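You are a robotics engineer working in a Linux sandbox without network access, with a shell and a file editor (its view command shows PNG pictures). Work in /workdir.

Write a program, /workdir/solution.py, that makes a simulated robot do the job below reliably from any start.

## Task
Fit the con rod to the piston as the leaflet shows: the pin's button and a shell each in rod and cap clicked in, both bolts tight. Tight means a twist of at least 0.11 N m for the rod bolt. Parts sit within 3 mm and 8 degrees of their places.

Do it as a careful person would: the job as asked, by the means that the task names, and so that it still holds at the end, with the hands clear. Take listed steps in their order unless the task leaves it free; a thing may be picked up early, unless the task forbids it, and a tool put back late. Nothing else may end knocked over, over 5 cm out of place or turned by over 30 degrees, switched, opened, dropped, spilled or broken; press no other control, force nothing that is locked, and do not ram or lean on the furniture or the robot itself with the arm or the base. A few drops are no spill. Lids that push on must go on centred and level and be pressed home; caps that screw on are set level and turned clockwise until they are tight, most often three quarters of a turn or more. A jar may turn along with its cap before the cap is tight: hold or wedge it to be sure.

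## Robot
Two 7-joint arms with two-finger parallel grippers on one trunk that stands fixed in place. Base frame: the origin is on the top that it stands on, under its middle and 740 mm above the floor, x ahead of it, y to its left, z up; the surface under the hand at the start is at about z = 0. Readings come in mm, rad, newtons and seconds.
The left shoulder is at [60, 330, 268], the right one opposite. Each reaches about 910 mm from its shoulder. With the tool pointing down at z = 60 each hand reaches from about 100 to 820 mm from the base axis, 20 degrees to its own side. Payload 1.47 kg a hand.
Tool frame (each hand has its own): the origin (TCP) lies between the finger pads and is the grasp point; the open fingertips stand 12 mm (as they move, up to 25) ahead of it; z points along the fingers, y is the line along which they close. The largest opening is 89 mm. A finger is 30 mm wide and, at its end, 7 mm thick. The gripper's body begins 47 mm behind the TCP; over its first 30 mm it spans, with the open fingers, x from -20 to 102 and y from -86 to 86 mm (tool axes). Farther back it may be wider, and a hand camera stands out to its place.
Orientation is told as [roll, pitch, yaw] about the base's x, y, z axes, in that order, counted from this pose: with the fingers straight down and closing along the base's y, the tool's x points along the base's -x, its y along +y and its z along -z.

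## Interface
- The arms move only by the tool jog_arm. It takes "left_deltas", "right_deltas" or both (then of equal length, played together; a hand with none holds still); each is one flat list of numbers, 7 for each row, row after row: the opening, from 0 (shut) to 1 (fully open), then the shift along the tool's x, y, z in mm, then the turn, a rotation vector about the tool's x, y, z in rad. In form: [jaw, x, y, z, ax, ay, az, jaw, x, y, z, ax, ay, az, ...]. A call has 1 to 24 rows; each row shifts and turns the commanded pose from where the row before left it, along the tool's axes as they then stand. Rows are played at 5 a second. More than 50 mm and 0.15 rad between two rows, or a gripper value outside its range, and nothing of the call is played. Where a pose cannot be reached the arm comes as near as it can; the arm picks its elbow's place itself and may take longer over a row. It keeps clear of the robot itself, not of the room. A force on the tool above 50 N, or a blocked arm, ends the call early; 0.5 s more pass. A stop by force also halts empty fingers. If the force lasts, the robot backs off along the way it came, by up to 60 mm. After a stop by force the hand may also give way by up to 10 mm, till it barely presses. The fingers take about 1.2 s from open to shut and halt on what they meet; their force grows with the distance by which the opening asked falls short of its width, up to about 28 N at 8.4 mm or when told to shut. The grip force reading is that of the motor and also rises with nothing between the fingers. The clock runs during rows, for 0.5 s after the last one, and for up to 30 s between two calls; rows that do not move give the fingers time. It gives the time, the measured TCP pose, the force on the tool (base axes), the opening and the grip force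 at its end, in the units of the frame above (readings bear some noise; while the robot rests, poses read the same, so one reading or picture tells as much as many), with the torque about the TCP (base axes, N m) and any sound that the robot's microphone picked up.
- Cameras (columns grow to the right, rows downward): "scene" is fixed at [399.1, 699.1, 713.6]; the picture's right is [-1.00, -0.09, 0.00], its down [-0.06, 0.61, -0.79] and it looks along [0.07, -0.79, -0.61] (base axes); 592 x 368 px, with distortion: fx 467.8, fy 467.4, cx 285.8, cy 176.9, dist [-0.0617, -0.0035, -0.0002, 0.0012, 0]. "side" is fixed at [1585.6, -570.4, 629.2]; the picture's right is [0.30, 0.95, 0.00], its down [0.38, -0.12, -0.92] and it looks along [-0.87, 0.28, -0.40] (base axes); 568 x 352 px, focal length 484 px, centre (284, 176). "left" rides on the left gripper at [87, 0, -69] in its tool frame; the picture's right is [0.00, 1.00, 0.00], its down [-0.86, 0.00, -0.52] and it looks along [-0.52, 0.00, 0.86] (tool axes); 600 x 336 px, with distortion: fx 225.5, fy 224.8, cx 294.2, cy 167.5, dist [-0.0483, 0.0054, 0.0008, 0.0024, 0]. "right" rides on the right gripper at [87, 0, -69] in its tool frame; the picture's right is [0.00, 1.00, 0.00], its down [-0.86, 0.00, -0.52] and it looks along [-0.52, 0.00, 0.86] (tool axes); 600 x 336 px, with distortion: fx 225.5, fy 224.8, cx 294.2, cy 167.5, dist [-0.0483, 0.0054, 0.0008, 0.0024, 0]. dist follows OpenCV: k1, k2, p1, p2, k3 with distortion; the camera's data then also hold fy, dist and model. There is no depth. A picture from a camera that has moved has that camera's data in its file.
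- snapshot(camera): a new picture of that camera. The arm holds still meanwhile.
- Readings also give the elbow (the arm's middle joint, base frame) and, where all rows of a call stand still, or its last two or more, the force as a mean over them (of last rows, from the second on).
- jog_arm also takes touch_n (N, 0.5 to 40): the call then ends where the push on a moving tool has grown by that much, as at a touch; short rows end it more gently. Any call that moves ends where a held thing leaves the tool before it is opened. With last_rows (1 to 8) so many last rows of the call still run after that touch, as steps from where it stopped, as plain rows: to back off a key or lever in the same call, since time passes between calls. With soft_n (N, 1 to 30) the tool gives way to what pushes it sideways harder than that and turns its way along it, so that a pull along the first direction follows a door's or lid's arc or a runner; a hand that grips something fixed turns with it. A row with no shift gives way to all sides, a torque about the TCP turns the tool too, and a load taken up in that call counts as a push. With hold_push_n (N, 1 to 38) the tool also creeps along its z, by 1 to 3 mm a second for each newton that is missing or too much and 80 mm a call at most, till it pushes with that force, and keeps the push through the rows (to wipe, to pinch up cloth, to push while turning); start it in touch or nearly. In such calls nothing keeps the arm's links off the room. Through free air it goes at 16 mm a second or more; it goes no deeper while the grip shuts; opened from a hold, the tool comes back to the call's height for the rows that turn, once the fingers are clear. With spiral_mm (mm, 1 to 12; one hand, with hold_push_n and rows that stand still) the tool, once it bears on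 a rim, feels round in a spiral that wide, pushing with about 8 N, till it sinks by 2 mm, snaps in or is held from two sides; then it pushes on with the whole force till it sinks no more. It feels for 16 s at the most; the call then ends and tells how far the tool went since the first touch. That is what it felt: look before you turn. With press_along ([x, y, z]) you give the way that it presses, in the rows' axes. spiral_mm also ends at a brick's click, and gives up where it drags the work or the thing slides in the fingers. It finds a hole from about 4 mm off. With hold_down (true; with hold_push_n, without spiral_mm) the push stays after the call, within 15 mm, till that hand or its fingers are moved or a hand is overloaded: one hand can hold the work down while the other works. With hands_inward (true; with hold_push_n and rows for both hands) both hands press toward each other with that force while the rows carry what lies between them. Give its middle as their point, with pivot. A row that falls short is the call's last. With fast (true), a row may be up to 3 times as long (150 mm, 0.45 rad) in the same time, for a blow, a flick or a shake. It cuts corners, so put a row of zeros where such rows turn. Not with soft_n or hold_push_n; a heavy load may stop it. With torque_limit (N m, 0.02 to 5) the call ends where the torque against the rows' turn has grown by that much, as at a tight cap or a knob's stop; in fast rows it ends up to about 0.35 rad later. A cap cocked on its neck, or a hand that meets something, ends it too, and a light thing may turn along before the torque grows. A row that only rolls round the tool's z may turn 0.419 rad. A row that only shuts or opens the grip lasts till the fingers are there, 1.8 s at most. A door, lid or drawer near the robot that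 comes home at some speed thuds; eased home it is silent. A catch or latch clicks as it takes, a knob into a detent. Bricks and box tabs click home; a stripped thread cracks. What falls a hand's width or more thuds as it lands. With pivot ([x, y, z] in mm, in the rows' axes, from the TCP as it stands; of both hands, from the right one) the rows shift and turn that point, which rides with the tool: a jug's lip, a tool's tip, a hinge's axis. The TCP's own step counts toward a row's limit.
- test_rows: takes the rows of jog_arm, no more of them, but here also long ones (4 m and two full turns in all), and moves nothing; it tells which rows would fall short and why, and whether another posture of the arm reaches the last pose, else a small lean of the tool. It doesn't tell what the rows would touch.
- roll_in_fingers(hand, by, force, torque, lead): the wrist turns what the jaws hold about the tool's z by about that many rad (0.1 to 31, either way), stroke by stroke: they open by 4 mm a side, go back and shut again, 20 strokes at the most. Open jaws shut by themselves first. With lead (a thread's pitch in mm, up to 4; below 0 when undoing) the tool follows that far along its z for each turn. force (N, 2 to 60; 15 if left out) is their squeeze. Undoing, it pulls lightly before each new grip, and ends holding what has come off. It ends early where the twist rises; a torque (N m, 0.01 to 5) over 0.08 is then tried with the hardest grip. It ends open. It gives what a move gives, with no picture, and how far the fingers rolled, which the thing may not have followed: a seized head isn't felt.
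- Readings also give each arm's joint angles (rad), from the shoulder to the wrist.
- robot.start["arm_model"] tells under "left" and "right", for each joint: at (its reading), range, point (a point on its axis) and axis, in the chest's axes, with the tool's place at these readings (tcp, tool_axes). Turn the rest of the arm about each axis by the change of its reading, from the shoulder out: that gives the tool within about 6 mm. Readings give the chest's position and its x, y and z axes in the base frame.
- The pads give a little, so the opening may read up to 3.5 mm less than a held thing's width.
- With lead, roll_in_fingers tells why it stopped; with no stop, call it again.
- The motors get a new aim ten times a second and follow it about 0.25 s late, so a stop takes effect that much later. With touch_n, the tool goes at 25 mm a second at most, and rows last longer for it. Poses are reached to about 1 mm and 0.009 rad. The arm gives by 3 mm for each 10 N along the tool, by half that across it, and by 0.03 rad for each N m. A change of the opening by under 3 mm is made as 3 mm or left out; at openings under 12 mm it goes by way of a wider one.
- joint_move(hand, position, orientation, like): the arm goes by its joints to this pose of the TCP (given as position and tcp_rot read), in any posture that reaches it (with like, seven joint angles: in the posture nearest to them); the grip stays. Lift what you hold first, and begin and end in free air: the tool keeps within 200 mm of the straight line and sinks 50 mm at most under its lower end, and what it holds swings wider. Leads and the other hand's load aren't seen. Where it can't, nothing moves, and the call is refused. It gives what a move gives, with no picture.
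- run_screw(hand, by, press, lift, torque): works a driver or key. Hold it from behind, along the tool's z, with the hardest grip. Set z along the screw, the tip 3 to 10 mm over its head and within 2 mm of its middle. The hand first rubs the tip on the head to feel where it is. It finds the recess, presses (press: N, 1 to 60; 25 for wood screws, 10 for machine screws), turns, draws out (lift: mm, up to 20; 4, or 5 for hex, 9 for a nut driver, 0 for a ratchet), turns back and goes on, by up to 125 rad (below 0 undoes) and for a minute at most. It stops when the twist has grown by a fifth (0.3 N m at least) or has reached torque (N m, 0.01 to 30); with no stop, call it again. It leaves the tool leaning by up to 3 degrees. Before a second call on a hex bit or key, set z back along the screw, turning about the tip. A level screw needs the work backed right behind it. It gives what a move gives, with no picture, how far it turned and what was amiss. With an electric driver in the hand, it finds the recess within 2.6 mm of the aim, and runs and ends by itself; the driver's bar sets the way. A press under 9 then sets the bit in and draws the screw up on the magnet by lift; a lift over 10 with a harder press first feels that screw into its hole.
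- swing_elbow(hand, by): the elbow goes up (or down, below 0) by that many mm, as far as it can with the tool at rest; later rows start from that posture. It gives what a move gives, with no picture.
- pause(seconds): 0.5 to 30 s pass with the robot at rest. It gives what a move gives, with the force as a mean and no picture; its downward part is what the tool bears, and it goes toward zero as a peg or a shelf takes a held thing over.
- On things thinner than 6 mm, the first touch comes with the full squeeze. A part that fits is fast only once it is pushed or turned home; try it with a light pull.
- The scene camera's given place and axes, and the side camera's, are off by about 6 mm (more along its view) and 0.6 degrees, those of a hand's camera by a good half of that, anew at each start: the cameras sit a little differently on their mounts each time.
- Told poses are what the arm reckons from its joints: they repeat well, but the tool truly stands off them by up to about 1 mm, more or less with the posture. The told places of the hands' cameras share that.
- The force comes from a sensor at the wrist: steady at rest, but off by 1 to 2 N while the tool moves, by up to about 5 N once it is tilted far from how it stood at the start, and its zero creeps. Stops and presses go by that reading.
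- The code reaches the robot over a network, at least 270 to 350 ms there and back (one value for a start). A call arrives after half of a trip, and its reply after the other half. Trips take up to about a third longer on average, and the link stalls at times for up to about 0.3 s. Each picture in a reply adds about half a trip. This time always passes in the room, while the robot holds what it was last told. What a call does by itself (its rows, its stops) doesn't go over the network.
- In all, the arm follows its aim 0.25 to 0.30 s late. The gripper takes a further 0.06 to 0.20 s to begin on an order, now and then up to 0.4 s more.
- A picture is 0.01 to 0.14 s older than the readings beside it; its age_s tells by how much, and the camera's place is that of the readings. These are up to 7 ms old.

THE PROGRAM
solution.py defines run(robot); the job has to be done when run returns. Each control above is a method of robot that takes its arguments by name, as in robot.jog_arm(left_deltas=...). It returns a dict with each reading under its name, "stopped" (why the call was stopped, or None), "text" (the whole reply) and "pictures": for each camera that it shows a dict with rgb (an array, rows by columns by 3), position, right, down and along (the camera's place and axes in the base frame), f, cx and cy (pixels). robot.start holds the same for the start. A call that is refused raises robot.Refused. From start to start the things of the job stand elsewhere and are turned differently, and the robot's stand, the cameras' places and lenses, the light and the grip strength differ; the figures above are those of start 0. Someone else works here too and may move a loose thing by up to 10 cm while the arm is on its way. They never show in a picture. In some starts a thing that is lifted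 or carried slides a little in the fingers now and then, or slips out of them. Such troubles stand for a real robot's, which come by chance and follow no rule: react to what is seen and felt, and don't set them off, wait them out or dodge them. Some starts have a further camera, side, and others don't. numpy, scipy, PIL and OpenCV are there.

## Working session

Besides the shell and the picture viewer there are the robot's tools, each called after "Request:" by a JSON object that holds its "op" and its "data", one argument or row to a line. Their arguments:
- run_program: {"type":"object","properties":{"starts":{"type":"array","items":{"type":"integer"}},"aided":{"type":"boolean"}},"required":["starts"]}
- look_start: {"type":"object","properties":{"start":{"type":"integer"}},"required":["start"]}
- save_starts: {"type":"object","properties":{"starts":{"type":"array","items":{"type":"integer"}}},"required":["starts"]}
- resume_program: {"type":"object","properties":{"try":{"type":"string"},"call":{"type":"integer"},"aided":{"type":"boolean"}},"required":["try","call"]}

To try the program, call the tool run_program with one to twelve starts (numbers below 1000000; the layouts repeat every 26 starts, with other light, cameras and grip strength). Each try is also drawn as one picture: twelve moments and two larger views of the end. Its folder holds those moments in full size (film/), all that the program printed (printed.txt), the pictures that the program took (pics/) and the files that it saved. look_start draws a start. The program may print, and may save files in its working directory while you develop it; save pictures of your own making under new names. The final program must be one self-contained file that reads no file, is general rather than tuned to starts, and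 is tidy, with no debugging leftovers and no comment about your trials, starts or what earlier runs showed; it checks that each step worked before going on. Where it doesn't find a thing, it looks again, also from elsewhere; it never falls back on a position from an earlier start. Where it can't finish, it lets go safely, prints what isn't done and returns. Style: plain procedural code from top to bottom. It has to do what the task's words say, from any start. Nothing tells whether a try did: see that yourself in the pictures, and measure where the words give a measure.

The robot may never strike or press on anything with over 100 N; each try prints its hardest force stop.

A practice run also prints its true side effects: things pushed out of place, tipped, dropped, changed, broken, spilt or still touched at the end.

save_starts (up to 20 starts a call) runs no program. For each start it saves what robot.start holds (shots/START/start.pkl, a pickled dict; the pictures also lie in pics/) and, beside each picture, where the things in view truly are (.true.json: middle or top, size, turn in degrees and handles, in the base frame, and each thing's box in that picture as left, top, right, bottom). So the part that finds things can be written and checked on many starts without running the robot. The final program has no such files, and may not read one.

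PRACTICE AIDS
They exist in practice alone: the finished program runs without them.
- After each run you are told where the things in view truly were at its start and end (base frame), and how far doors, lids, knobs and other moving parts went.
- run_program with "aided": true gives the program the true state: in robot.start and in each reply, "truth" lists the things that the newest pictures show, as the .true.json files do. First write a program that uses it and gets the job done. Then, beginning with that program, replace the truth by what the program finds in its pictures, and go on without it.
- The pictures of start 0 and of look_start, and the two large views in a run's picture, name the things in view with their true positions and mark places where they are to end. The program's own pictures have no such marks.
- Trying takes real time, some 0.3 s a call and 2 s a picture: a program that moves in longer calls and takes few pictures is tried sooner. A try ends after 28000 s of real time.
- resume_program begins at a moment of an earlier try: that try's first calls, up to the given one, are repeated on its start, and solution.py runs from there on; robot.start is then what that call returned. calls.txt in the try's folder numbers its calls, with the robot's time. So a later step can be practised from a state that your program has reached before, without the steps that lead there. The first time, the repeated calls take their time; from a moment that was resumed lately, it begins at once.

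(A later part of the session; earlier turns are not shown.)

```bash
cd /workdir; cat src/40_fit.py src/45_shapes.py
```

```text
# ----------------------------------------------------------------------------------------------
# Shapes, and fitting their edges to pictures. A shape is a set of prisms with points on their edges.
# ----------------------------------------------------------------------------------------------
ALONG_X = frame(R=np.array([[0.0, 0, 1], [1, 0, 0], [0, 1, 0]]))  # for prisms drawn in (y, z)
ALONG_Y = frame(R=np.array([[1.0, 0, 0], [0, 0, -1], [0, 1, 0]]))  # for prisms drawn in (x, z)


def arc(radius, first, last, centre=(0, 0), step=15):
    angles = rad(np.linspace(first, last, int(np.ceil(abs(last - first) / step)) + 1))
    return np.add(centre, radius * np.c_[np.cos(angles), np.sin(angles)])


def circle(radius, centre=(0, 0), step=15):
    return arc(radius, 0, 360, centre, step)[:-1]


def prism(T, low, high, outline, *holes):
    """The outline with its holes, drawn out from low to high along the z axis of T."""
    loops = []
    for loop, sense in [(outline, 1)] + [(hole, -1) for hole in holes]:
        loop = np.array(loop, float)
        area = np.sum(loop[:, 0] * np.roll(loop[:, 1], -1) - loop[:, 1] * np.roll(loop[:, 0], -1))
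        loops.append(loop if area * sense > 0 else loop[::-1])
    return {"T": T, "low": min(low, high), "high": max(low, high), "loops": loops,
            "a": np.concatenate(loops), "b": np.concatenate([np.roll(loop, -1, axis=0) for loop in loops])}


def cuboid(xs, ys, zs):
    return prism(np.eye(4), *zs, [(xs[0], ys[0]), (xs[1], ys[0]), (xs[1], ys[1]), (xs[0], ys[1])])


def tube(low, high, radius, bore=0, centre=(0, 0)):
    return prism(np.eye(4), low, high, circle(radius, centre), *([circle(bore, centre)] if bore else []))


def placed(T, prisms):
    return [{**p, "T": T @ p["T"]} for p in prisms]


def within(p, xy):
    """Which points lie inside the outline of a prism."""
    a, b = p["a"], p["b"]
    spans = (a[:, 1] > xy[:, 1:]) != (b[:, 1] > xy[:, 1:])
    slope = (b[:, 0] - a[:, 0]) / np.where(a[:, 1] == b[:, 1], 1, b[:, 1] - a[:, 1])
    return np.sum(spans & (xy[:, :1] < a[:, 0] + (xy[:, 1:] - a[:, 1]) * slope), axis=1) % 2 == 1


def buried(prisms, points):
    inside = np.zeros(len(points), bool)
    for p in prisms:
        local = apply(inv(p["T"]), points)
        near = (local[:, 2] > p["low"]) & (local[:, 2] < p["high"])
        inside[near] |= within(p, local[near, :2])
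    return inside


def hidden(prisms, points, eye):
    """Which points the prisms hide from an eye."""
    covered = np.zeros(len(points), bool)
    for p in prisms:
        back = inv(p["T"])
        local = apply(back, points)
        ray = apply(back, eye) - local
        ends = np.sort((np.array([p["low"], p["high"]]) - local[:, 2:]) / (ray[:, 2:] + 1e-9), axis=1).clip(0, 1)
        start, end = local[:, :2] + ends[:, :1] * ray[:, :2], local[:, :2] + ends[:, 1:] * ray[:, :2]
        near = (~covered & (ends[:, 0] < ends[:, 1]) & (np.maximum(start, end) > p["a"].min(axis=0)).all(axis=1)
                & (np.minimum(start, end) < p["a"].max(axis=0)).all(axis=1))
        if near.any():
            start, way, side = start[near], (end - start)[near], p["b"] - p["a"]
            dx, dy = p["a"][:, 0] - start[:, :1], p["a"][:, 1] - start[:, 1:]
            cross = way[:, :1] * side[:, 1] - way[:, 1:] * side[:, 0] + 1e-12
            s, t = (dx * side[:, 1] - dy * side[:, 0]) / cross, (dx * way[:, 1:] - dy * way[:, :1]) / cross
            covered[near] = ((s > 0) & (s < 1) & (t >= 0) & (t < 1)).any(axis=1) | within(p, start)
    return covered


def shape(prisms, spacing=1.5):
    """Prisms with points on their edges: each with the edge's direction and the normals of its two faces."""
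    rows = []
    for p in prisms:
        own, length = [], p["high"] - p["low"]
        count = max(1, int(length / spacing))
        levels = p["low"] + (np.arange(count) + 0.5) / count * length
        for loop in p["loops"]:
            sides = np.c_[np.roll(loop, -1, axis=0) - loop, np.zeros(len(loop))]
            ways = unit(sides)
            normals = np.cross(ways, EZ)
            for i, corner in enumerate(loop):
                count = max(1, int(norm(sides[i]) / spacing))
                for level, face in ((p["low"], -EZ), (p["high"], EZ)):
                    own += [[np.r_[corner, level] + sides[i] * (k + 0.5) / count, ways[i], normals[i], face] for k in range(count)]
                own += [[np.r_[corner, level], EZ, normals[i - 1], normals[i]] for level in levels]
        own = np.array(own) @ p["T"][:3, :3].T
        own[:, 0] += p["T"][:3, 3]
        rows.append(own)
    rows = np.concatenate(rows)
    rows = rows[np.random.default_rng(0).permutation(len(rows))]
    sharp = np.sum(rows[:, 2] * rows[:, 3], axis=1) < 0.75
    aside = 0.2 * (rows[:, 2] - rows[:, 3])
    seam = sharp & (buried(prisms, rows[:, 0] + aside) | buried(prisms, rows[:, 0] - aside))
    return {"prisms": prisms, "edges": rows[~seam], "sharp": sharp[~seam]}


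def read_picture(picture, camera):
    """A picture with its camera's pose and lens, ready for fitting."""
    rgb = picture["rgb"].astype(np.float32)
    soft = cv2.GaussianBlur(rgb, (0, 0), 1.0)
    gx, gy = cv2.Sobel(soft, -1, 1, 0, scale=1 / 8), cv2.Sobel(soft, -1, 0, 1, scale=1 / 8)
    xx, xy, yy = (gx * gx).sum(axis=2), (gx * gy).sum(axis=2), (gy * gy).sum(axis=2)
    return {"rgb": rgb, "light": (rgb / 255) ** 2.2, "camera": camera, "slants": np.dstack([xx, xy, yy]) / (xx + yy + 40)[..., None],
            "focal": np.array([picture["f"], picture.get("fy", picture["f"])]), "centre": np.array([picture["cx"], picture["cy"]]),
            "dist": np.array(picture.get("dist", np.zeros(5)))}


def distort(view, xy):
    k1, k2, p1, p2, k3 = view["dist"]
    x, y = xy[..., 0], xy[..., 1]
    r = np.minimum(x * x + y * y, 3.5)
    gain = 1 + r * (k1 + r * (k2 + r * k3))
    return np.stack([x * gain + 2 * p1 * x * y + p2 * (r + 2 * x * x), y * gain + p1 * (r + 2 * y * y) + 2 * p2 * x * y], axis=-1)


def project(view, points):
    """Pixels of points; those behind the camera fall far outside the picture."""
    local = apply(inv(view["camera"]), points)
    xy = np.clip(local[..., :2] / np.maximum(local[..., 2:], 1e-3), -8, 8)
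    return distort(view, xy) * view["focal"] + view["centre"]


def sight(view, pixels, height):
    """Where the rays through pixels meet the level plane at this height."""
    xy = wanted = (np.asarray(pixels, float) - view["centre"]) / view["focal"]
    for _ in range(6):
        xy = xy + wanted - distort(view, xy)
    rays = np.concatenate([xy, np.ones(xy.shape[:-1] + (1,))], axis=-1) @ view["camera"][:3, :3].T
    eye = view["camera"][:3, 3]
    return eye + rays * (height - eye[2]) / np.minimum(rays[..., 2:], -1e-3)


def framed(view, pixels, margin=2):
    return np.all((pixels > margin) & (pixels < np.array(view["rgb"].shape[1::-1]) - 1 - margin), axis=-1)


def sample(image, pixels):
    """Image values at pixels (n x m x 2); zero outside the image."""
    pixels = pixels.astype(np.float32)
    return cv2.remap(image, pixels[..., 0], pixels[..., 1], cv2.INTER_LINEAR)


def silhouette(view, prisms):
    """The pixels that the prisms cover."""
    mask = np.zeros(view["rgb"].shape[:2], np.uint8)
    for p in prisms:
        ends = [np.c_[xy, np.full(len(xy), z)] for xy, z in ((p["a"], p["low"]), (p["b"], p["low"]), (p["b"], p["high"]), (p["a"], p["high"]))]
        points = apply(p["T"], np.stack(ends, axis=1))
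        ahead = apply(inv(view["camera"]), points)[..., 2] > 5
        walls = np.round(project(view, points) * 16).astype(np.int32)
        for wall in walls[ahead.all(axis=1)]:
            cv2.fillConvexPoly(mask, wall, 1, shift=4)
        for end in (0, 3):
            if ahead[:, end].all():
                cv2.fillPoly(mask, np.split(walls[:, end].copy(), np.cumsum([len(loop) for loop in p["loops"]])[:-1]), 1, shift=4)
    return mask


def seen_edges(view, model, T, cover=()):
    """The points on the shape's edges that the view shows, about one in 2 x 2 pixels: places, pixels and normals."""
    eye = apply(inv(T), view["camera"][:3, 3])
    edges = model["edges"]
    facing = np.sum((eye - edges[:, :1]) * edges[:, 2:], axis=2) > 0
    edges = edges[np.where(model["sharp"], facing.any(axis=1), facing[:, 0] != facing[:, 1])]
    pixels = project(view, apply(T, edges[:, 0]))
    inside = framed(view, pixels, 4)
    edges, pixels = edges[inside], pixels[inside]
    lifted = edges[:, 0] + 0.15 * unit(edges[:, 2] + edges[:, 3])
    free = ~hidden(model["prisms"] + placed(inv(T), cover), lifted, eye)
    edges, pixels = edges[free], pixels[free]
    first = np.unique((pixels // 2) @ [1, 1000], return_index=True)[1]
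    edges, pixels = edges[first], pixels[first]
    points = apply(T, edges[:, 0])
    way = unit(project(view, points + 0.1 * edges[:, 1] @ T[:3, :3].T) - pixels)
    return points, pixels, way[:, ::-1] * [1, -1]


def edge_offsets(view, pixels, normals, reach):
    """How far along each normal the picture's nearest edge lies, and how clear it is (0 to 1)."""
    steps = np.arange(-reach - 1.5, reach + 1.51, 0.5)
    line = pixels[:, None] + steps[:, None] * normals[:, None]
    aside = normals[:, None, ::-1] * [1, -1]
    profile = sum(sample(view["light"], line + s * aside) for s in (-1, 0, 1)) / 3
    profile = profile * 116 / (profile.mean(axis=(1, 2), keepdims=True) + 0.004) ** 0.545
    slope = norm(profile[:, 4:] + profile[:, 3:-1] - profile[:, 1:-3] - profile[:, :-4], axis=2) / 3
    before, middle, after, steps = slope[:, :-2], slope[:, 1:-1], slope[:, 2:], steps[3:-3]
    clear = np.where((middle >= before) & (middle > after), middle ** 2 / (middle ** 2 + 100), 0)
    best = np.arange(len(pixels)), np.argmax(np.sqrt(middle) * clear * np.exp(-(steps / reach) ** 2), axis=1)
    fine = 0.25 * (before[best] - after[best]) / np.minimum(before[best] - 2 * middle[best] + after[best], -1e-6)
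    return steps[best[1]] + fine.clip(-0.3, 0.3), clear[best]


def freedoms(pivot, R, shifts, turns):
    """The ways that a pose may be off: along the axes of R and about them through a pivot, by about so many mm and degrees.

    Each is a row with the shift at the base's origin and the turn."""
    ways = np.zeros((6, 6))
    ways[:3, :3], ways[3:, 3:] = R.T * np.array(shifts)[:, None], R.T * rad(turns)[:, None]
    ways[3:, :3] = np.cross(pivot, ways[3:, 3:])
    return ways[np.r_[shifts, turns] > 0]


def displaced(T, move):
    pivot = T[:3, 3]
    half = rot(move[3:] / 2)
    return frame(pivot + half @ (move[:3] + np.cross(move[3:], pivot)), half @ half @ T[:3, :3])


def align(sights, search):
    """Finds by how much of each way the shapes have to move to lie on the pictures' edges.

    A sight is a view, a shape, its pose, its ways, and prisms that stand in front of it.
    Gives the amounts, and the share of the shapes' edges that were found."""
    count = len(sights[0][3])
    amount = np.zeros(count)
    for spread, reach in ([(1.0, 0), (0.3, 0)] if search else []) + [(0, 2.5), (0, 2.0), (0, 1.5), (0, None)]:
        seen = []
        for view, model, T, ways, cover in sights:
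            points, pixels, normals = seen_edges(view, model, displaced(T, amount @ ways), cover)
            if len(points):
                speed = ways[:, :3] + np.cross(ways[:, 3:], points[:, None])
                seen.append((view, pixels, normals, (project(view, points[:, None] + 0.01 * speed) - pixels[:, None]) * 100))
        if sum(len(s[1]) for s in seen) < 8:
            return amount, 0.0
        if spread:
            tries = RANDOM.normal(size=(int(1500 * spread), count)) * spread
            tries[0] = 0
            worth = []
            for view, pixels, normals, motion in seen:
                some = slice(None, None, len(pixels) // 200 + 1)
                x, y = normals[some].T
                slants = sample(view["slants"], pixels[some] + np.tensordot(tries, motion[some], (1, 1)))
                worth.append(np.sum(slants * np.c_[x * x - 0.4 * y * y, 2.8 * x * y, y * y - 0.4 * x * x].astype(np.float32), axis=2))
            amount = amount + tries[np.argmax(np.hstack(worth).mean(axis=1) - 0.006 * np.sum((amount + tries) ** 2, axis=1))]
            continue
        offset, clear = np.hstack([edge_offsets(view, pixels, normals, reach or 1.5) for view, pixels, normals, _ in seen])
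        if reach is None:
            return amount, float(np.mean(clear * np.exp(-(offset / 0.9) ** 2)))
        J = np.concatenate([np.sum(motion * normals[:, None], axis=2) for _, _, normals, motion in seen])
        trust = clear * np.concatenate([np.full(len(s[1]), min(1.0, 150 / len(s[1]))) for s in seen])
        step = np.zeros(count)
        for _ in range(4):
            weight = trust / (1 + ((offset - J @ step) / (0.3 * reach)) ** 2)
            step = np.linalg.solve(J.T @ (J * weight[:, None]) + np.eye(count), J.T @ (weight * offset) - amount)
        amount = amount + step


def fit(views, model, T, ways, cover=(), search=True):
    """The pose near T at which a shape fits these hand views best, and how well it does."""
    amount, quality = align([(view, model, T, ways, view["gripper"] + list(cover)) for view in views], search)
    return displaced(T, amount @ ways), quality


# ----------------------------------------------------------------------------------------------
# The things of the job. Rod, cap and shells have their origin in the middle of the big end, with
# x through the bolts and z as they stand when fitted; round parts have z along their axis.
# The fixture's x runs through its posts and its y along the piston's bore, the way the pin goes in.
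# ----------------------------------------------------------------------------------------------
BORE_HEIGHT, SPLIT_HEIGHT, BOLT_SPAN, CAP_HEIGHT = 54.0, 194.0, 34.0, 34.0
SIDES = (-1, 1)
HALF_TURN, UPSIDE_DOWN = turn(EZ, np.pi), turn(EX, np.pi)
ON_SIDE = turn(EX, np.pi / 2)


def half_ring(outer, inner, half_width, side):
    return prism(ALONG_Y, -half_width, half_width, np.r_[arc(outer, 0, 180 * side, step=10), arc(inner, 180 * side, 0, step=10)])


def finger_prisms(gap):
    y, z = gap / 2, tip(gap)
    return [part for s in SIDES for part in (cuboid((-14.6, 14.6), (s * y, s * (y + 2)), (z - 38.1, z - 0.8)),
                                             cuboid((-16.1, 16.1), (s * (y + 2), s * (y + 6.9)), (z - 38.3, z)),
                                             cuboid((-7.9, 7.9), (s * (y + 6.9), s * (y + 14)), (z - 58, z - 11.2)))]


def knuckle_prisms(gap):
    y, z = gap / 2 + 11, tip(gap) - 48
    return [prism(ALONG_X, -16, 16, [(s * (y - 12), z + 4), (s * (y - 5), z + 10), (s * (y + 7), z + 10), (s * (y + 50), z - 25),
                                     (s * 50, -75), (0, -75), (0, -45)]) for s in SIDES]


def fixture_prisms():
    found = [cuboid((-95.2, 95.2), (-56.3, 56.3), (0, 9.7)), tube(9.7, 21.6, 50, 42.5)]
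    for s in SIDES:
        found += [tube(9.7, 11.8, 7.9, 0, (s * 82, t * 43)) for t in SIDES]
        found += [cuboid((s * 56.8, s * 70.7), (-15.8, 15.8), (9.7, 170.6)), cuboid((s * 29.6, s * 56.8), (-15.8, 15.8), (163.1, 170.6)),
                  cuboid((s * 46.9, s * 72), (-16, 16), (170.6, 184.6))]
        found += [cuboid((s * 34, s * 42.8), (t * 12.6, t * 16), (170.6, 184.6)) for t in SIDES]
    return found


def piston_prisms():
    bosses = [prism(ALONG_Y, s * 13, s * 33.3, circle(18, (0, BORE_HEIGHT)), circle(12.6, (0, BORE_HEIGHT))) for s in SIDES]
    skirts = [prism(np.eye(4), 34, 78, np.r_[arc(42, a - 50, a + 50, step=10), arc(38, a + 50, a - 50, step=10)]) for a in (0, 180)]
    return [tube(12, 34, 42), *bosses, *skirts, prism(ALONG_Y, -41, -33.3, circle(12, (0, BORE_HEIGHT)))]


def rod_prisms():
    found = [half_ring(32.5, 25.4, 12, -1), prism(ALONG_Y, -11, 11, circle(17.5, (0, -140)), circle(12.6, (0, -140))),
             prism(ALONG_Y, -3, 3, [(-11.2, -30), (11.2, -30), (6.1, -125), (-6.1, -125)])]
    for s in SIDES:
        found += [tube(-22, -6, 8.3, 4, (s * BOLT_SPAN, 0)), tube(-6, 0, 8.3, 6.6, (s * BOLT_SPAN, 0)),
                  prism(ALONG_Y, -7, 7, [(s * 15.5, -28), (s * 11.2, -28), (s * 6.1, -128), (s * 10.4, -128)])]
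    return found


def cap_prisms():
    return [half_ring(32.5, 25.4, 12, 1)] + [tube(low, high, 8.3, bore, (s * BOLT_SPAN, 0))
                                             for s in SIDES for low, high, bore in ((0, 10, 6.7), (10, CAP_HEIGHT, 4.3))]


def leaflet_prisms():
    board = prism(ALONG_X, -210, 210, [(-96, 0), (-94, 0), (96, 264), (94, 265)])
    return [board, cuboid((-210, 210), (-96, 96), (0, 2)), prism(ALONG_X, -110, 110, [(-94, 0), (96, 0), (96, 264)])]


SHELL = [half_ring(25.1, 22.5, 11, -1)]
PRISMS = {"fixture": fixture_prisms(), "piston": piston_prisms(), "rod": rod_prisms(), "cap": cap_prisms(),
          "lined cap": cap_prisms() + placed(UPSIDE_DOWN, SHELL), "copper shell": SHELL, "bright shell": SHELL,
          "pin": [tube(-31.3, 31.3, 11.9, 6.3)], "button": [tube(0, 12, 5.5), tube(12, 20, 11.9)], "dowel": [tube(-8, 8, 6, 4)],
          "bolt": [tube(-47.7, 0, 3.8), tube(0, 2, 8.2), tube(2, 13.8, 7.6)], "leaflet": leaflet_prisms()}
SHAPES = {kind: shape(prisms, {"fixture": 2.0, "leaflet": 6.0}.get(kind, 0.8)) for kind, prisms in PRISMS.items()}

# How each part can lie on the bench: its pose, the turn about the vertical after which it looks the same (0 if round),
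# and how much less likely that is than the way it is laid out.
SHELL_RESTS = [(shift(z=25.1), 180, 0), (shift(z=11) @ ON_SIDE, 360, 1), (UPSIDE_DOWN, 180, 1)]
CAP_RESTS = [(shift(z=CAP_HEIGHT) @ UPSIDE_DOWN, 180, 0), (shift(z=12) @ ON_SIDE, 360, 1), (np.eye(4), 180, 1)]
RESTS = {"rod": [(shift(z=12) @ ON_SIDE @ shift(z=79), 360, 0)],
         "pin": [(shift(z=26) @ ON_SIDE, 180, 0), (shift(z=12) @ ON_SIDE, 180, 0), (shift(z=31.5), 0, 1)],
         "button": [(np.eye(4), 0, 0), (shift(z=20) @ UPSIDE_DOWN, 0, 0.3), (shift(z=10) @ turn(EX, rad(59)) @ shift(z=-10), 360, 0.5),
                    (shift(z=12) @ ON_SIDE @ shift(z=-12), 360, 1)],
         "dowel": [(shift(z=8), 0, 0), (shift(z=6) @ ON_SIDE, 180, 1)],
         "copper shell": SHELL_RESTS, "bright shell": SHELL_RESTS, "cap": CAP_RESTS, "lined cap": CAP_RESTS,
         "bolt": [(shift(z=6.4) @ turn(EX, rad(85)) @ shift(z=17), 360, 0)]}
MIDDLE = {kind: (SHAPES[kind]["edges"][:, 0].min(axis=0) + SHAPES[kind]["edges"][:, 0].max(axis=0)) / 2 for kind in RESTS}
```

```bash
cd /workdir; cat src/50_grasp.py src/55_look.py src/57_find.py src/70_job.py
```

```text
# ----------------------------------------------------------------------------------------------
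# Choosing a hand and a hold
# ----------------------------------------------------------------------------------------------
def holds(point, closing, lead, depth, width, tilts, margin=8.0):
    """Ways to hold a part: dicts with its pose in the tool frame.

    The fingers close along `closing` on `width`, and come at `point` along `lead`, tilted about the closing
    axis. Their foremost edge or corner ends `depth` beyond that point. All this is in the part's frame."""
    found = []
    for tilt in tilts:
        for side in (1, -1):
            R = axes(rot(closing * rad(tilt)) @ lead, side * closing)
            way = lead @ R
            share = np.clip(way[0] / 0.35, -1, 1)
            corner = np.array([13 * share, 0, tip(width) - 2])
            ahead = 2 + 13 * abs(way[0]) * (1 - abs(share))
            tool = frame(np.asarray(point) + lead * (depth - ahead) - R @ corner, R)
            found.append({"part": inv(tool), "width": width, "open": min(width + 2 * margin, FULL_GAP), "tilt": tilt, "cost": 0.0})
    return found


def spins(count):
    return [turn(EZ, a) for a in np.arange(count) * 2 * np.pi / count]


def passage(poses, gaps, skip, hand=None):
    """A cost for leading the gripper through the poses with these openings; infinite if it does not fit."""
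    stations = dense(poses, 12, 0.1)
    balls = np.concatenate([gripper_balls(gap) for gap in gaps])
    fingers = balls[:, 3] < 5
    near, low = tool_room(stations, balls[fingers], skip)
    wide, body_low = tool_room(stations, balls[~fingers], skip, hand and S["parked"][OTHER[hand]])
    own = distances(np.asarray(stations)[:, None, :3, 3] + balls[:, :3] @ np.swapaxes(np.asarray(stations)[:, :3, :3], 1, 2),
                    sum(robot_obstacles().values(), [])) - balls[:, 3]
    wide = min(wide.min(), body_low.min(), own.min() - 5)
    if near.min() < 0.5 or low.min() < 0.8 or wide < 1.5:
        return np.inf
    return 1.5 * max(1 - near.min() / 6, 0) ** 2 + 2.5 * max(1 - wide / 18, 0) ** 2


def cheapest(options, hands=HANDS):
    """The best of options (dicts with poses and a cost) with the hand for it and its postures, or None."""
    best = None
    for option in sorted(options, key=lambda o: o["cost"]):
        if option["cost"] + 0.3 >= (best["cost"] if best else np.inf):
            break
        for hand in hands:
            cost, q = course(hand, option["poses"])
            if len(q) and (not best or option["cost"] + cost[0] < best["cost"]):
                best = {**option, "cost": option["cost"] + cost[0], "postures": q, "hand": hand}
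    return best


# ----------------------------------------------------------------------------------------------
# Taking pictures and finding the fixture
# ----------------------------------------------------------------------------------------------
BENCH_LOW, BENCH_HIGH = np.array([-840.0, -255.0]), np.array([840.0, 500.0])  # in the fixture's frame


def told_camera(picture):
    return frame(picture["position"], axes(picture["along"], picture["down"]))


def hand_view(hand, picture):
    view = read_picture(picture, pose(hand) @ S["mount"][hand])
    gap = reading(hand, "finger_gap")
    view.update(hand=hand, tool=pose(hand), gap=gap, gripper=placed(pose(hand), finger_prisms(gap) + knuckle_prisms(gap)),
                arms=np.concatenate([whole_arm(OTHER[hand]), whole_arm(hand)[:12]]))
    return view


def look(hand):
    return hand_view(hand, S["robot"].snapshot(camera=hand)["pictures"][hand])


def mount_ways(view, shifts, turns):
    return freedoms(view["camera"][:3, 3], view["tool"][:3, :3], (shifts,) * 3, (turns,) * 3)


def finger_sight(view, ways):
    return view, shape(finger_prisms(view["gap"]), 0.8), view["tool"], ways, placed(view["tool"], knuckle_prisms(view["gap"]))


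def correct_mount(views, move):
    """Corrects a hand's camera by the move that its first view took for the things that it shows."""
    view = views[0]
    S["mount"][view["hand"]] = mount = inv(displaced(view["tool"], move)) @ view["camera"]
    for view in views:
        view["camera"] = view["tool"] @ mount


def calibrate_on_fingers(views):
    """Finds how a hand's camera sits on its mount from pictures of the hand's own fingers."""
    sights = [finger_sight(view, mount_ways(view, 4, 0.4)) for view in views]
    amount, _ = max((align(sights, True) for _ in range(5)), key=lambda found: found[1])
    correct_mount(views, amount @ sights[0][3])


def calibrate_on_fixture(views, F):
    """Fits the fixture's pose and both cameras' mounts together, and tells how well they fit."""
    for search in (True, False, False):
        if search:
            F = fit(views, SHAPES["fixture"], F, freedoms(F[:3, 3], np.eye(3), (6, 6, 0), (0, 0, 1.5)), placed(F, PRISMS["piston"]))[0]
        own = np.zeros((15, 6))
        own[12:] = freedoms(F[:3, 3], np.eye(3), (3, 3, 0), (0, 0, 0.5))
        sights, firsts = [], {}
        for view in views:
            ways = np.zeros((15, 6))
            ways[6 * HANDS.index(view["hand"]):][:6] = mount_ways(view, 1.5, 0.4)
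            firsts.setdefault(view["hand"], ways)
            sights += [finger_sight(view, ways), (view, SHAPES["fixture"], F, ways + own, view["gripper"] + placed(F, PRISMS["piston"]))]
        amount, quality = align(sights, False)
        F = displaced(F, amount @ own)
        for hand, ways in firsts.items():
            correct_mount([view for view in views if view["hand"] == hand], amount @ ways)
    return F, quality


def colours(view):
    """Where a picture is blue, and how green and how bright it is (as logarithms)."""
    r, g, b = np.moveaxis(cv2.GaussianBlur(view["rgb"], (0, 0), 0.7) + 4, 2, 0)
    return (b > 1.1 * g + 2) & (g > 1.08 * r + 3), np.log(g / r), np.log(r + g + b)


def best_place(evidence, marks, angles):
    """The pose on the bench at which the marks (x, y, z, layer) gather the most evidence, and how much.

    Evidence is a list of views, each with its layers: pictures of what speaks for a mark and against it."""
    step, pad, size = 6.0, 75, (150, 290)
    grid = np.stack(np.meshgrid(np.arange(-pad, size[0] + pad), np.arange(-pad, size[1] + pad) - size[1] // 2, indexing="ij"), axis=2) * step
    votes = {(z, layer): sum(sample(layers[layer], project(view, np.dstack([grid, np.full(grid.shape[:2], z)]))) for view, layers in evidence)
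             for z, layer in {mark[2:] for mark in marks}}
    found = []
    for angle in angles:
        cells = pad + np.round(apply(turn(EZ, angle), np.array(marks)[:, :3]) / step).astype(int)
        score = sum(votes[mark[2:]][i:i + size[0], j:j + size[1]] for mark, (i, j, _) in zip(marks, cells))
        i, j = np.unravel_index(score.argmax(), score.shape)
        found.append((shift(*grid[pad + i, pad + j]) @ turn(EZ, angle), score[i, j] / len(marks)))
    return max(found, key=lambda entry: entry[1])


def rough_fixture(views):
    """The fixture's pose from where the pictures show the blue of its posts and holders."""
    marks = [(s * x, 0, z, 0) for s in SIDES for x, z in ((64, 60), (64, 100), (64, 140), (64, 175), (45, 175))]
    marks += [(0, s * 48, 15, 0) for s in SIDES] + [(x, 45, 5, 0) for x in (190, 250, 310, -420, -355, -290)]
    away = [cv2.distanceTransform((~colours(view)[0]).astype(np.uint8), cv2.DIST_L2, 3) for view in views]
    return best_place([(view, [np.exp(-(np.minimum(d, 30) / 6) ** 2) - 0.35]) for view, d in zip(views, away)], marks, rad(np.arange(0, 360, 2)))


def view_options(target, distance, slants=(0, 25, 45), azimuths=np.arange(0, 360, 45)):
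    """Tool poses from which a hand's camera looks at a point."""
    found = []
    for slant in rad(slants):
        for azimuth in rad(azimuths):
            ahead = np.sin(slant) * heading(azimuth) - np.cos(slant) * EZ
            down = np.cos(slant) * heading(azimuth) + np.sin(slant) * EZ
            for side in SIDES if slant else (1,):
                T = frame(target - distance * ahead, axes(ahead, side * down)) @ inv(S["told mount"]["right"])
                room, height = tool_room([T], gripper_balls(FULL_GAP))
                if min(room[0] - 15, height[0] - S["unknown height"] - 15) > 0:
                    found.append({"poses": [T], "cost": 2.5 * abs(slant - rad(slants[0])) + max(1 - room[0] / 60, 0)})
    return found


def view_from(option):
    hand = take_up(option)
    if reading(hand, "finger_gap") < FULL_GAP - 4:
        set_gap(hand, FULL_GAP)
    return look(hand)


def tour(targets, height):
    """Views of these points from above, as far as they can be reached."""
    options = [cheapest(view_options(target, height) + view_options(target, height + 120, (40, 55))) for target in targets]
    views = []
    for option in sorted(filter(None, options), key=lambda o: o["hand"]):
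        option = cheapest([option], [option["hand"]])
        try:
            views.append(view_from(option))
        except Trouble as trouble:
            print("a view is left out:", trouble)
    return views


def set_fixture(F):
    S["F"] = F
    S["obstacles"].update(bench_obstacles(F))


# ----------------------------------------------------------------------------------------------
# Finding the loose parts
# ----------------------------------------------------------------------------------------------
def solid_prism(solid):
    T, half, radius = solid
    return placed(T, [tube(-half[2], half[2], radius) if radius else cuboid(*zip(-half, half))])[0]


def standing(skip=()):
    """Prisms of all that stands on the bench for good, or has been fitted, and can hide a part."""
    found = [solid_prism(solid) for solids in robot_obstacles().values() for solid in solids]
    return found + [p for name, (kind, T) in S["fitted"].items() if name not in skip for p in placed(T, PRISMS[kind])]


def arm_mask(view):
    mask = silhouette(view, view["gripper"])
    depth = apply(inv(view["camera"]), view["arms"][:, :3])[:, 2]
    for ball in view["arms"][depth > view["arms"][:, 3]]:
        across = axes(ball[:3] - view["camera"][:3, 3], EY + 0.3 * EX)[:, :2]
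        cv2.fillConvexPoly(mask, np.round(project(view, ball[:3] + circle(ball[3] + 4) @ across.T)).astype(np.int32), 1)
    return mask


def read_bench(view):
    """Adds to a view which pixels show free bench top, and how much each differs from the mat (0 to 1)."""
    blue, green, bright = colours(view)
    rows, columns = green.shape
    pixels = np.stack(np.meshgrid(np.arange(0, columns, 4), np.arange(0, rows, 4)), axis=2) + 1.5
    spots = apply(inv(S["F"]), sight(view, pixels, 0))[..., :2]
    bench = np.all((spots > BENCH_LOW) & (spots < BENCH_HIGH), axis=2).astype(np.uint8)
    covered = cv2.dilate(arm_mask(view) | silhouette(view, standing()), np.ones((5, 5), np.uint8))
    free = (cv2.resize(bench, None, fx=4, fy=4, interpolation=cv2.INTER_NEAREST)[:rows, :columns] > 0) & (covered == 0)
    mat = free & ~blue & (green > 0.6 * np.median(green[free])) if free.any() else free
    usual = []
    for layer in (green, bright):
        small = [cv2.resize((mat * a).astype(np.float32), None, fx=0.25, fy=0.25, interpolation=cv2.INTER_AREA) for a in (layer, 1)]
        total, share = (cv2.GaussianBlur(a, (0, 0), 3.5) + 0.01 * cv2.GaussianBlur(a, (0, 0), 15) + 1e-5 * a.mean() for a in small)
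        usual.append(cv2.resize(total / np.maximum(share, 1e-12), (columns, rows)))
    greyer = np.clip(((usual[0] - green) / np.maximum(usual[0], 0.15) - 0.25) / 0.5, 0, 1)
    lit = np.clip((np.abs(bright - usual[1]) - 0.2) / 0.5, 0, 1)
    view.update(free=free, green=green, shade=bright - usual[1], foreign=((1 - (1 - greyer) * (1 - lit)) * free * ~blue).astype(np.float32))
    return view


def surface_points(kind):
    """Points spread over a part's surface, in its own frame."""
    found = []
    for p in PRISMS[kind]:
        grid = np.stack(np.meshgrid(*[np.arange(a + 0.7, b, 1.5) for a, b in zip(p["a"].min(axis=0), p["a"].max(axis=0))]), axis=2).reshape(-1, 2)
        grid = grid[within(p, grid)]
        levels = np.linspace(p["low"] + 0.5, p["high"] - 0.5, int((p["high"] - p["low"]) / 1.5) + 1)
        found.append(apply(p["T"], np.c_[np.tile(grid, (len(levels), 1)), np.repeat(levels, len(grid))]))
    found = np.concatenate(found)
    return found[RANDOM.permutation(len(found))[:2500]]


POINTS = {kind: surface_points(kind) for kind in RESTS}
SIZE = {kind: norm(POINTS[kind] - MIDDLE[kind], axis=1).max() for kind in RESTS}


def stencil(view, kind, T, scale):
    """A part's outline in a view shrunk by scale, with a band round it, and the pixel of its first corner."""
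    pixels = (project(view, apply(T, POINTS[kind])) + 0.5) / scale - 0.5
    corner = np.floor(pixels.min(axis=0)).astype(int) - 4
    cells = np.round(pixels - corner).astype(int)
    inside = np.zeros(cells.max(axis=0)[::-1] + 5, np.uint8)
    inside[cells[:, 1], cells[:, 0]] = 1
    inside = cv2.morphologyEx(inside, cv2.MORPH_CLOSE, np.ones((3, 3), np.uint8))
    return inside.astype(np.float32), (cv2.dilate(inside, np.ones((7, 7), np.uint8)) - inside).astype(np.float32), corner


def guesses(view, kinds, near=None, radius=0.0):
    """Poses at which parts of these kinds would explain a patch that differs from the mat: (overlap, kind, rest, pose)."""
    labels, _ = ndimage.label(ndimage.binary_closing(view["foreign"] > 0.5, iterations=2))
    found = []
    for number, box in enumerate(ndimage.find_objects(labels), 1):
        pixels = np.argwhere(labels[box] == number)[:, ::-1] + [box[1].start, box[0].start]
        spot = sight(view, pixels.mean(axis=0), 12)
        ray = spot - view["camera"][:3, 3]
        grain = (ray @ view["camera"][:3, 2]) / view["focal"][0]
        if grain > 2.6 or -ray[2] < 0.45 * norm(ray) or (near is not None and norm((spot - near)[:2]) > radius + 40):
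            continue
        scale = max(1.0, 1.5 / grain)
        foreign, free = (cv2.resize(view[name].astype(np.float32), None, fx=1 / scale, fy=1 / scale, interpolation=cv2.INTER_AREA)
                         for name in ("foreign", "free"))
        low, high = pixels.min(axis=0) / scale, pixels.max(axis=0) / scale
        for kind in kinds:
            for rest, (lying, period, rarity) in enumerate(RESTS[kind]):
                tries = []
                for angle in rad(np.arange(0, period or 1, 10 if SIZE[kind] > 28 else 15)):
                    T = turn(EZ, angle) @ lying
                    T = moved(T, (spot - apply(T, MIDDLE[kind])) * [1, 1, 0])
                    inside, band, corner = stencil(view, kind, T, scale)
                    if not 0.2 < len(pixels) / scale ** 2 / inside.sum() < (60 if rarity == 0 else 3):
                        break
                    size = np.array(inside.shape[::-1])
                    first = np.minimum(low - size * 0.5, high - size * 0.8).astype(int)
                    area = np.stack(np.meshgrid(*[np.arange(a, b) for a, b in zip(first, np.maximum(high + size * 0.5, low + size * 0.8) + 4)]), axis=2)
                    seen, known = sample(foreign, area), sample(free, area)
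                    hit, spill, shown = (cv2.matchTemplate(a, b, cv2.TM_CCORR) for a, b in ((seen, inside), (seen, band), (known, inside)))
                    overlap = hit / (0.7 * shown + 0.3 * inside.sum() + spill)
                    row, column = np.unravel_index(overlap.argmax(), overlap.shape)
                    middle = apply(T, MIDDLE[kind])
                    there = sight(view, project(view, middle) + (first + [column, row] - corner) * scale, middle[2])
                    tries.append((overlap[row, column], kind, rest, moved(T, there - middle)))
                found += sorted(tries, key=lambda entry: -entry[0])[:1]
    return [entry for entry in found if entry[0] > 0.25]


def begin(robot):
    S.update({"robot": robot, "reply": robot.start, "obstacles": robot_obstacles(), "unknown height": 270.0, "found": {}, "fitted": {},
              "load": {hand: np.zeros((0, 4)) for hand in HANDS}, "jaw": {hand: 1.0 for hand in HANDS}})
    pictures = robot.start["pictures"]
    S["aim"] = {hand: pose(hand) for hand in HANDS}
    S["told mount"] = {hand: inv(pose(hand)) @ told_camera(pictures[hand]) for hand in HANDS}
    S["mount"] = dict(S["told mount"])
    views = [hand_view(name, picture) if name in HANDS else read_picture(picture, told_camera(picture)) for name, picture in pictures.items()]
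    for hand in HANDS:
        own = [view for view in views if view.get("hand") == hand]
        glide(hand, moved(pose(hand), max(345 - pose(hand)[2, 3], 0) * EZ), step=40)
        for gap in (45, 14):
            set_gap(hand, gap)
            own.append(look(hand))
        calibrate_on_fingers(own)
        views += own[1:]
    return views
```

```bash
cd /workdir; cat dev.py exp.py b.sh tools/lib.py tools/dry.py; ls tools runs
```

```text
# ---------------- development helpers (not part of the final program)
import time,pickle
np.set_printoptions(precision=2,suppress=True,linewidth=170)
def slim(v): return {**{k:x for k,x in v.items() if k not in ('light','slants','rgb')},'rgb':v['rgb'].astype(np.uint8)}
def dump(tag,views):
    pickle.dump(dict(views=[slim(v) for v in views],S={k:x for k,x in S.items() if k not in ('robot','reply')},reply={k:x for k,x in S['reply'].items() if k!='pictures'}),open(tag+'.pkl','wb'))
class Logged:
    def __init__(s,robot): s.r=robot; s.start=robot.start; s.Refused=robot.Refused; s.f=open('log.txt','w'); s.n=0
    def __getattr__(s,name):
        def f(**k):
            short={a:(len(b)//7 if 'deltas' in a else np.round(b,2).tolist() if isinstance(b,list) else b) for a,b in k.items()}
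            h=k.get('hand') or k.get('camera') or ('left' if 'left_deltas' in k else 'right'); s.n+=1
            try: r=getattr(s.r,name)(**k)
            except s.Refused as e: note(s.n,name,short,'REFUSED',str(e)[:300]); raise
            if name=='snapshot': note(s.n,name,h); return r
            extra=[l for l in r['text'].split('\n') if not l.startswith(('clock','left_','right_','chest','left joints','right joints','stopped'))]
            note(s.n,name,short,'->',r[h+'_position'],'f',r[h+'_contact_force'],'gap',r[h+'_finger_gap'],np.round(r[h+'_joint angles'],2).tolist() if name=='joint_move' else '',r['stopped'] or '',extra or '')
            return r
        return f
def note(*a): print(*a,file=LOG[0].f,flush=True)
LOG=[]
def logged(robot): LOG.append(Logged(robot)); return LOG[0]


def run(robot):
    t=time.time()
    views=begin(logged(robot))
    F,score=rough_fixture(views); print('F',F[:3,3],score); set_fixture(F); choose_parking()

    views+=tour([apply(F,(u,v,0)) for u,v in ((-330,-100),(-330,200),(0,200),(0,-100),(330,-100),(330,200))],430)

    dump('survey',views)
cd /workdir; cat src/[1-7]*.py dev.py exp.py > solution.py
import pickle,json,sys,os,glob,time
for f in sorted(glob.glob('/workdir/src/[1-5]*.py')): exec(compile(open(f).read(),f,'exec'))
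np.set_printoptions(precision=2,suppress=True,linewidth=170)
def camT(p): return frame(p['position'],Rotation.from_matrix(np.stack([p['right'],p['down'],p['along']],1)).as_matrix())
def ld(pat):
    f=glob.glob(pat if pat.startswith(('/','runs')) else 'runs/%s_*/s%s*.pkl'%tuple(pat.split(':')))[0]
    d=pickle.load(open(f,'rb')); d['name']=f; return d
def draw(view,items,scale=3,g=0.7,crop=None,pad=25):
    im=(255*(view['rgb'][:,:,::-1]/255.).clip(0,1)**g).astype(np.uint8)
    px=[seen_edges(view,m,T,c)[1] for m,T,c in items]
    if crop is None:
        a=np.concatenate(px) if px and sum(map(len,px)) else np.array([[0,0],[600,336]]); crop=[*np.maximum(a.min(0)-pad,0).astype(int),*(a.max(0)+pad).astype(int)]
    im=cv2.resize(im[crop[1]:crop[3],crop[0]:crop[2]],None,fx=scale,fy=scale,interpolation=cv2.INTER_CUBIC)
    for k,p in enumerate(px):
        for x,y in (p-crop[:2]+0.5)*scale: cv2.circle(im,(int(x),int(y)),0 if scale<3 else 1,[(0,0,255),(0,255,255),(255,0,255),(255,255,0)][k%4],-1)
    return im
def label(im,t): cv2.putText(im,t,(2,12),0,0.42,(0,0,0),3); cv2.putText(im,t,(2,12),0,0.42,(0,255,255),1); return im
def sheet(ims,out,width=1900):
    rows=[[]]
    for i in ims:
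        if rows[-1] and sum(j.shape[1]+3 for j in rows[-1])+i.shape[1]>width: rows.append([])
        rows[-1].append(i)
    def hcat(ims):
        h=max(i.shape[0] for i in ims); return np.hstack([np.pad(i,((0,h-i.shape[0]),(0,3),(0,0))) for i in ims])
    rows=[hcat(r) for r in rows]; w=max(r.shape[1] for r in rows)
    cv2.imwrite(out,np.vstack([np.pad(r,((0,3),(0,w-r.shape[1]),(0,0))) for r in rows]))
def vec2T(x): return frame(x[:3],rot(np.array(x[3:6])))
def T2vec(T): return np.r_[T[:3,3],np.degrees(rotvec(T[:3,:3]))]
F0=frame([382.3,-183.8,0],rot(EZ*rad(135)))
from scipy.spatial import cKDTree
from scipy.optimize import least_squares
NOM=frame([86.9,0,-69.2],rot(rad([-24.4,-24.4,87.6])))
def adjust(P,sig,obs,rounds=(3,2.5,2,1.5),quiet=False):
    """P: dict of numbers; sig: prior sigma of the free ones; obs: list of (view, f) with f(P)->(camera, model, T, cover)"""
    names=list(sig); x0=np.array([P[n] for n in names],float); sg=np.array([sig[n] for n in names]); x=x0.copy()
    for reach in rounds:
        cur={**P,**dict(zip(names,x))}; Js=[];rs=[];ws=[]
        for v,f in obs:
            used=set()
            class Spy(dict):
                def __getitem__(s,k): used.add(k); return dict.__getitem__(s,k)
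            C,m,T,cov=f(Spy(cur)); v['camera']=C; pts,px,n=seen_edges(v,m,T,cov)
            if len(pts)<5: continue
            off,cl=edge_offsets(v,px,n,reach); J=np.zeros((len(px),len(names)))
            loc=apply(inv(T),pts); i0=cKDTree(m['edges'][:,0]).query(loc)[1]; tang=m['edges'][i0,1]
            key=np.c_[loc,0.7*(m['edges'][i0,2]+m['edges'][i0,3])]
            for j,nm in enumerate(names):
                if nm not in used: continue
                e=min(0.05,sg[j]*0.1); C2,m2,T2,_=f({**cur,nm:cur[nm]+e}); v['camera']=C2
                if m2 is m: l2=loc
                else:
                    dd,i=cKDTree(np.c_[m2['edges'][:,0],0.7*(m2['edges'][:,2]+m2['edges'][:,3])]).query(key); dl=m2['edges'][i,0]-loc; dl-=np.sum(dl*tang,1)[:,None]*tang
                    dl[norm(dl,axis=1)>4*e]=0; l2=loc+dl
                J[:,j]=np.sum((project(v,apply(T2,l2))-px)*n,1)/e
            v['camera']=C; Js.append(J); rs.append(off); ws.append(cl*min(1,150/len(cl)))
        J=np.concatenate(Js)*sg; r=np.concatenate(rs); w0=np.concatenate(ws); st=np.zeros(len(x))
        for _ in range(5):
            w=w0/(1+((r-J@st)/(0.3*reach))**2); H=J.T@(J*w[:,None])+np.eye(len(x)); st=np.linalg.solve(H,J.T@(w*r)-(x-x0)/sg)
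        x=x+st*sg
    sd=np.sqrt(np.diag(np.linalg.inv(H)))*sg
    if not quiet: print('  '.join(f'{n}={a:.2f}±{b:.2f}' for n,a,b in zip(names,x,sd) if not n.startswith('_')), 'rms',np.sqrt(np.sum(w*r*r)/w.sum()).round(2))
    return {**P,**dict(zip(names,x))}
_cache={}
def cached(fn,*a,spacing=1.5):
    k=(fn.__name__,)+tuple(a)
    if k not in _cache:
        if len(_cache)>400: _cache.clear()
        _cache[k]=shape(fn(*a),spacing)
    return _cache[k]
def six(P,k): return frame([P[k+str(i)] for i in range(3)],rot(rad([P[k+str(i)] for i in range(3,6)])))
def add6(P,sig,k,st,sr,val=(0,)*6):
    for i,s in enumerate(list(np.broadcast_to(st,3))+list(np.broadcast_to(sr,3))):
        P[k+str(i)]=val[i]
        if s>0: sig[k+str(i)]=s
def mountP(P,k): D=six(P,k); return frame(NOM[:3,3]+D[:3,3],D[:3,:3]@NOM[:3,:3])
import re
def load_dump(path):
    d=pickle.load(open(path,'rb')); S.clear(); S.update(d['S']); S['reply']=d['reply']
    def fat(v): return {**v,**read_picture(dict(rgb=v['rgb'],f=v['focal'][0],fy=v['focal'][1],cx=v['centre'][0],cy=v['centre'][1],dist=v['dist']),v['camera'])}
    return [fat(v) for v in d['views']]
KIND={'con rod':'rod','gudgeon pin':'pin','rod cap':'cap','ring dowel':'dowel','pin button':'button','copper bearing shell':'copper shell','bright bearing shell':'bright shell','rod bolt':'bolt','leaflet':'leaflet','slipper piston':'piston','parts carton':'carton'}
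def truth(s):
    T={}
    for k in range(s%26,40,26):
      for f in glob.glob(f'/workdir/shots/{k}/pics/*.true.json'):
        for t in json.load(open(f))['things']: T[(t['name'],tuple(t['centre']))]={**t,'kind':KIND[t['name']]}
    return list(T.values())
def true_F(s):
    p=[t for t in truth(s) if t['kind']=='piston'][0]; return frame([*p['centre'][:2],0],rot(EZ*rad(p['yaw'])))
# kinematic dry run of solution.py against a fake robot
import runpy,pickle,sys,numpy as np
g=runpy.run_path('/workdir/solution.py')
class Fake:
    class Refused(Exception): pass
    def __init__(s,n):
        s.start=pickle.load(open(f'/workdir/shots/{n}/start.pkl','rb')); s.q={h:np.array(s.start[h+'_joint angles'])*g['MIRROR'][h] for h in g['HANDS']}; s.gap={h:88.8 for h in g['HANDS']}
    def rep(s):
        r=dict(stopped=None,text='',clock=0)
        for h,q in s.q.items():
            T=g['tool_pose'](h,q); r.update({h+'_position':T[:3,3].tolist(),h+'_tcp_rot':g['Rotation'].from_matrix(T[:3,:3]@g['DOWN']).as_euler('xyz').tolist(),h+'_joint angles':(q*g['MIRROR'][h]).tolist(),h+'_finger_gap':s.gap[h],h+'_finger_force':0,h+'_contact_force':[0,0,0],h+'_ft_torque':[0,0,0]})
        return r
    def joint_move(s,hand,like,**k): s.q[hand]=np.array(like)*g['MIRROR'][hand]; return s.rep()
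    def pause(s,**k): return s.rep()
    def roll_in_fingers(s,**k): return s.rep()
    def snapshot(s,camera): return dict(pictures={camera:s.start['pictures'][camera]})
    def jog_arm(s,**k):
        for h in s.q:
            T=g['tool_pose'](h,s.q[h])
            for r in np.reshape(k.get(h+'_deltas',[]),(-1,7)):
                T=T@g['frame'](r[1:4],g['rot'](r[4:])); s.q[h]=g['follow'](h,s.q[h][None],T)[0][0]; s.gap[h]=max(r[0]*89,12)
        return s.rep()
import os; os.makedirs('/tmp/dry',exist_ok=True); os.chdir('/tmp/dry')
g['run'](Fake(int(sys.argv[1])))
runs:
003_start0
004_start0
005_start0
006_start0
007_start0
008_start0
009_start0
010_start0
011_start0
012_start0
013_start0
014_start0
015_start0
016_start0
017_start1
017_start11
017_start13
017_start15
017_start18
017_start19
017_start21
017_start22
017_start23
017_start25
018_start15
018_start21

tools:
dry.py
lib.py
meas.py
mont.py
t1.py
t2.py
t3.py
t4.py
t5.py
t6.py
t7.py
t8.py
t9.py
vw.py
```

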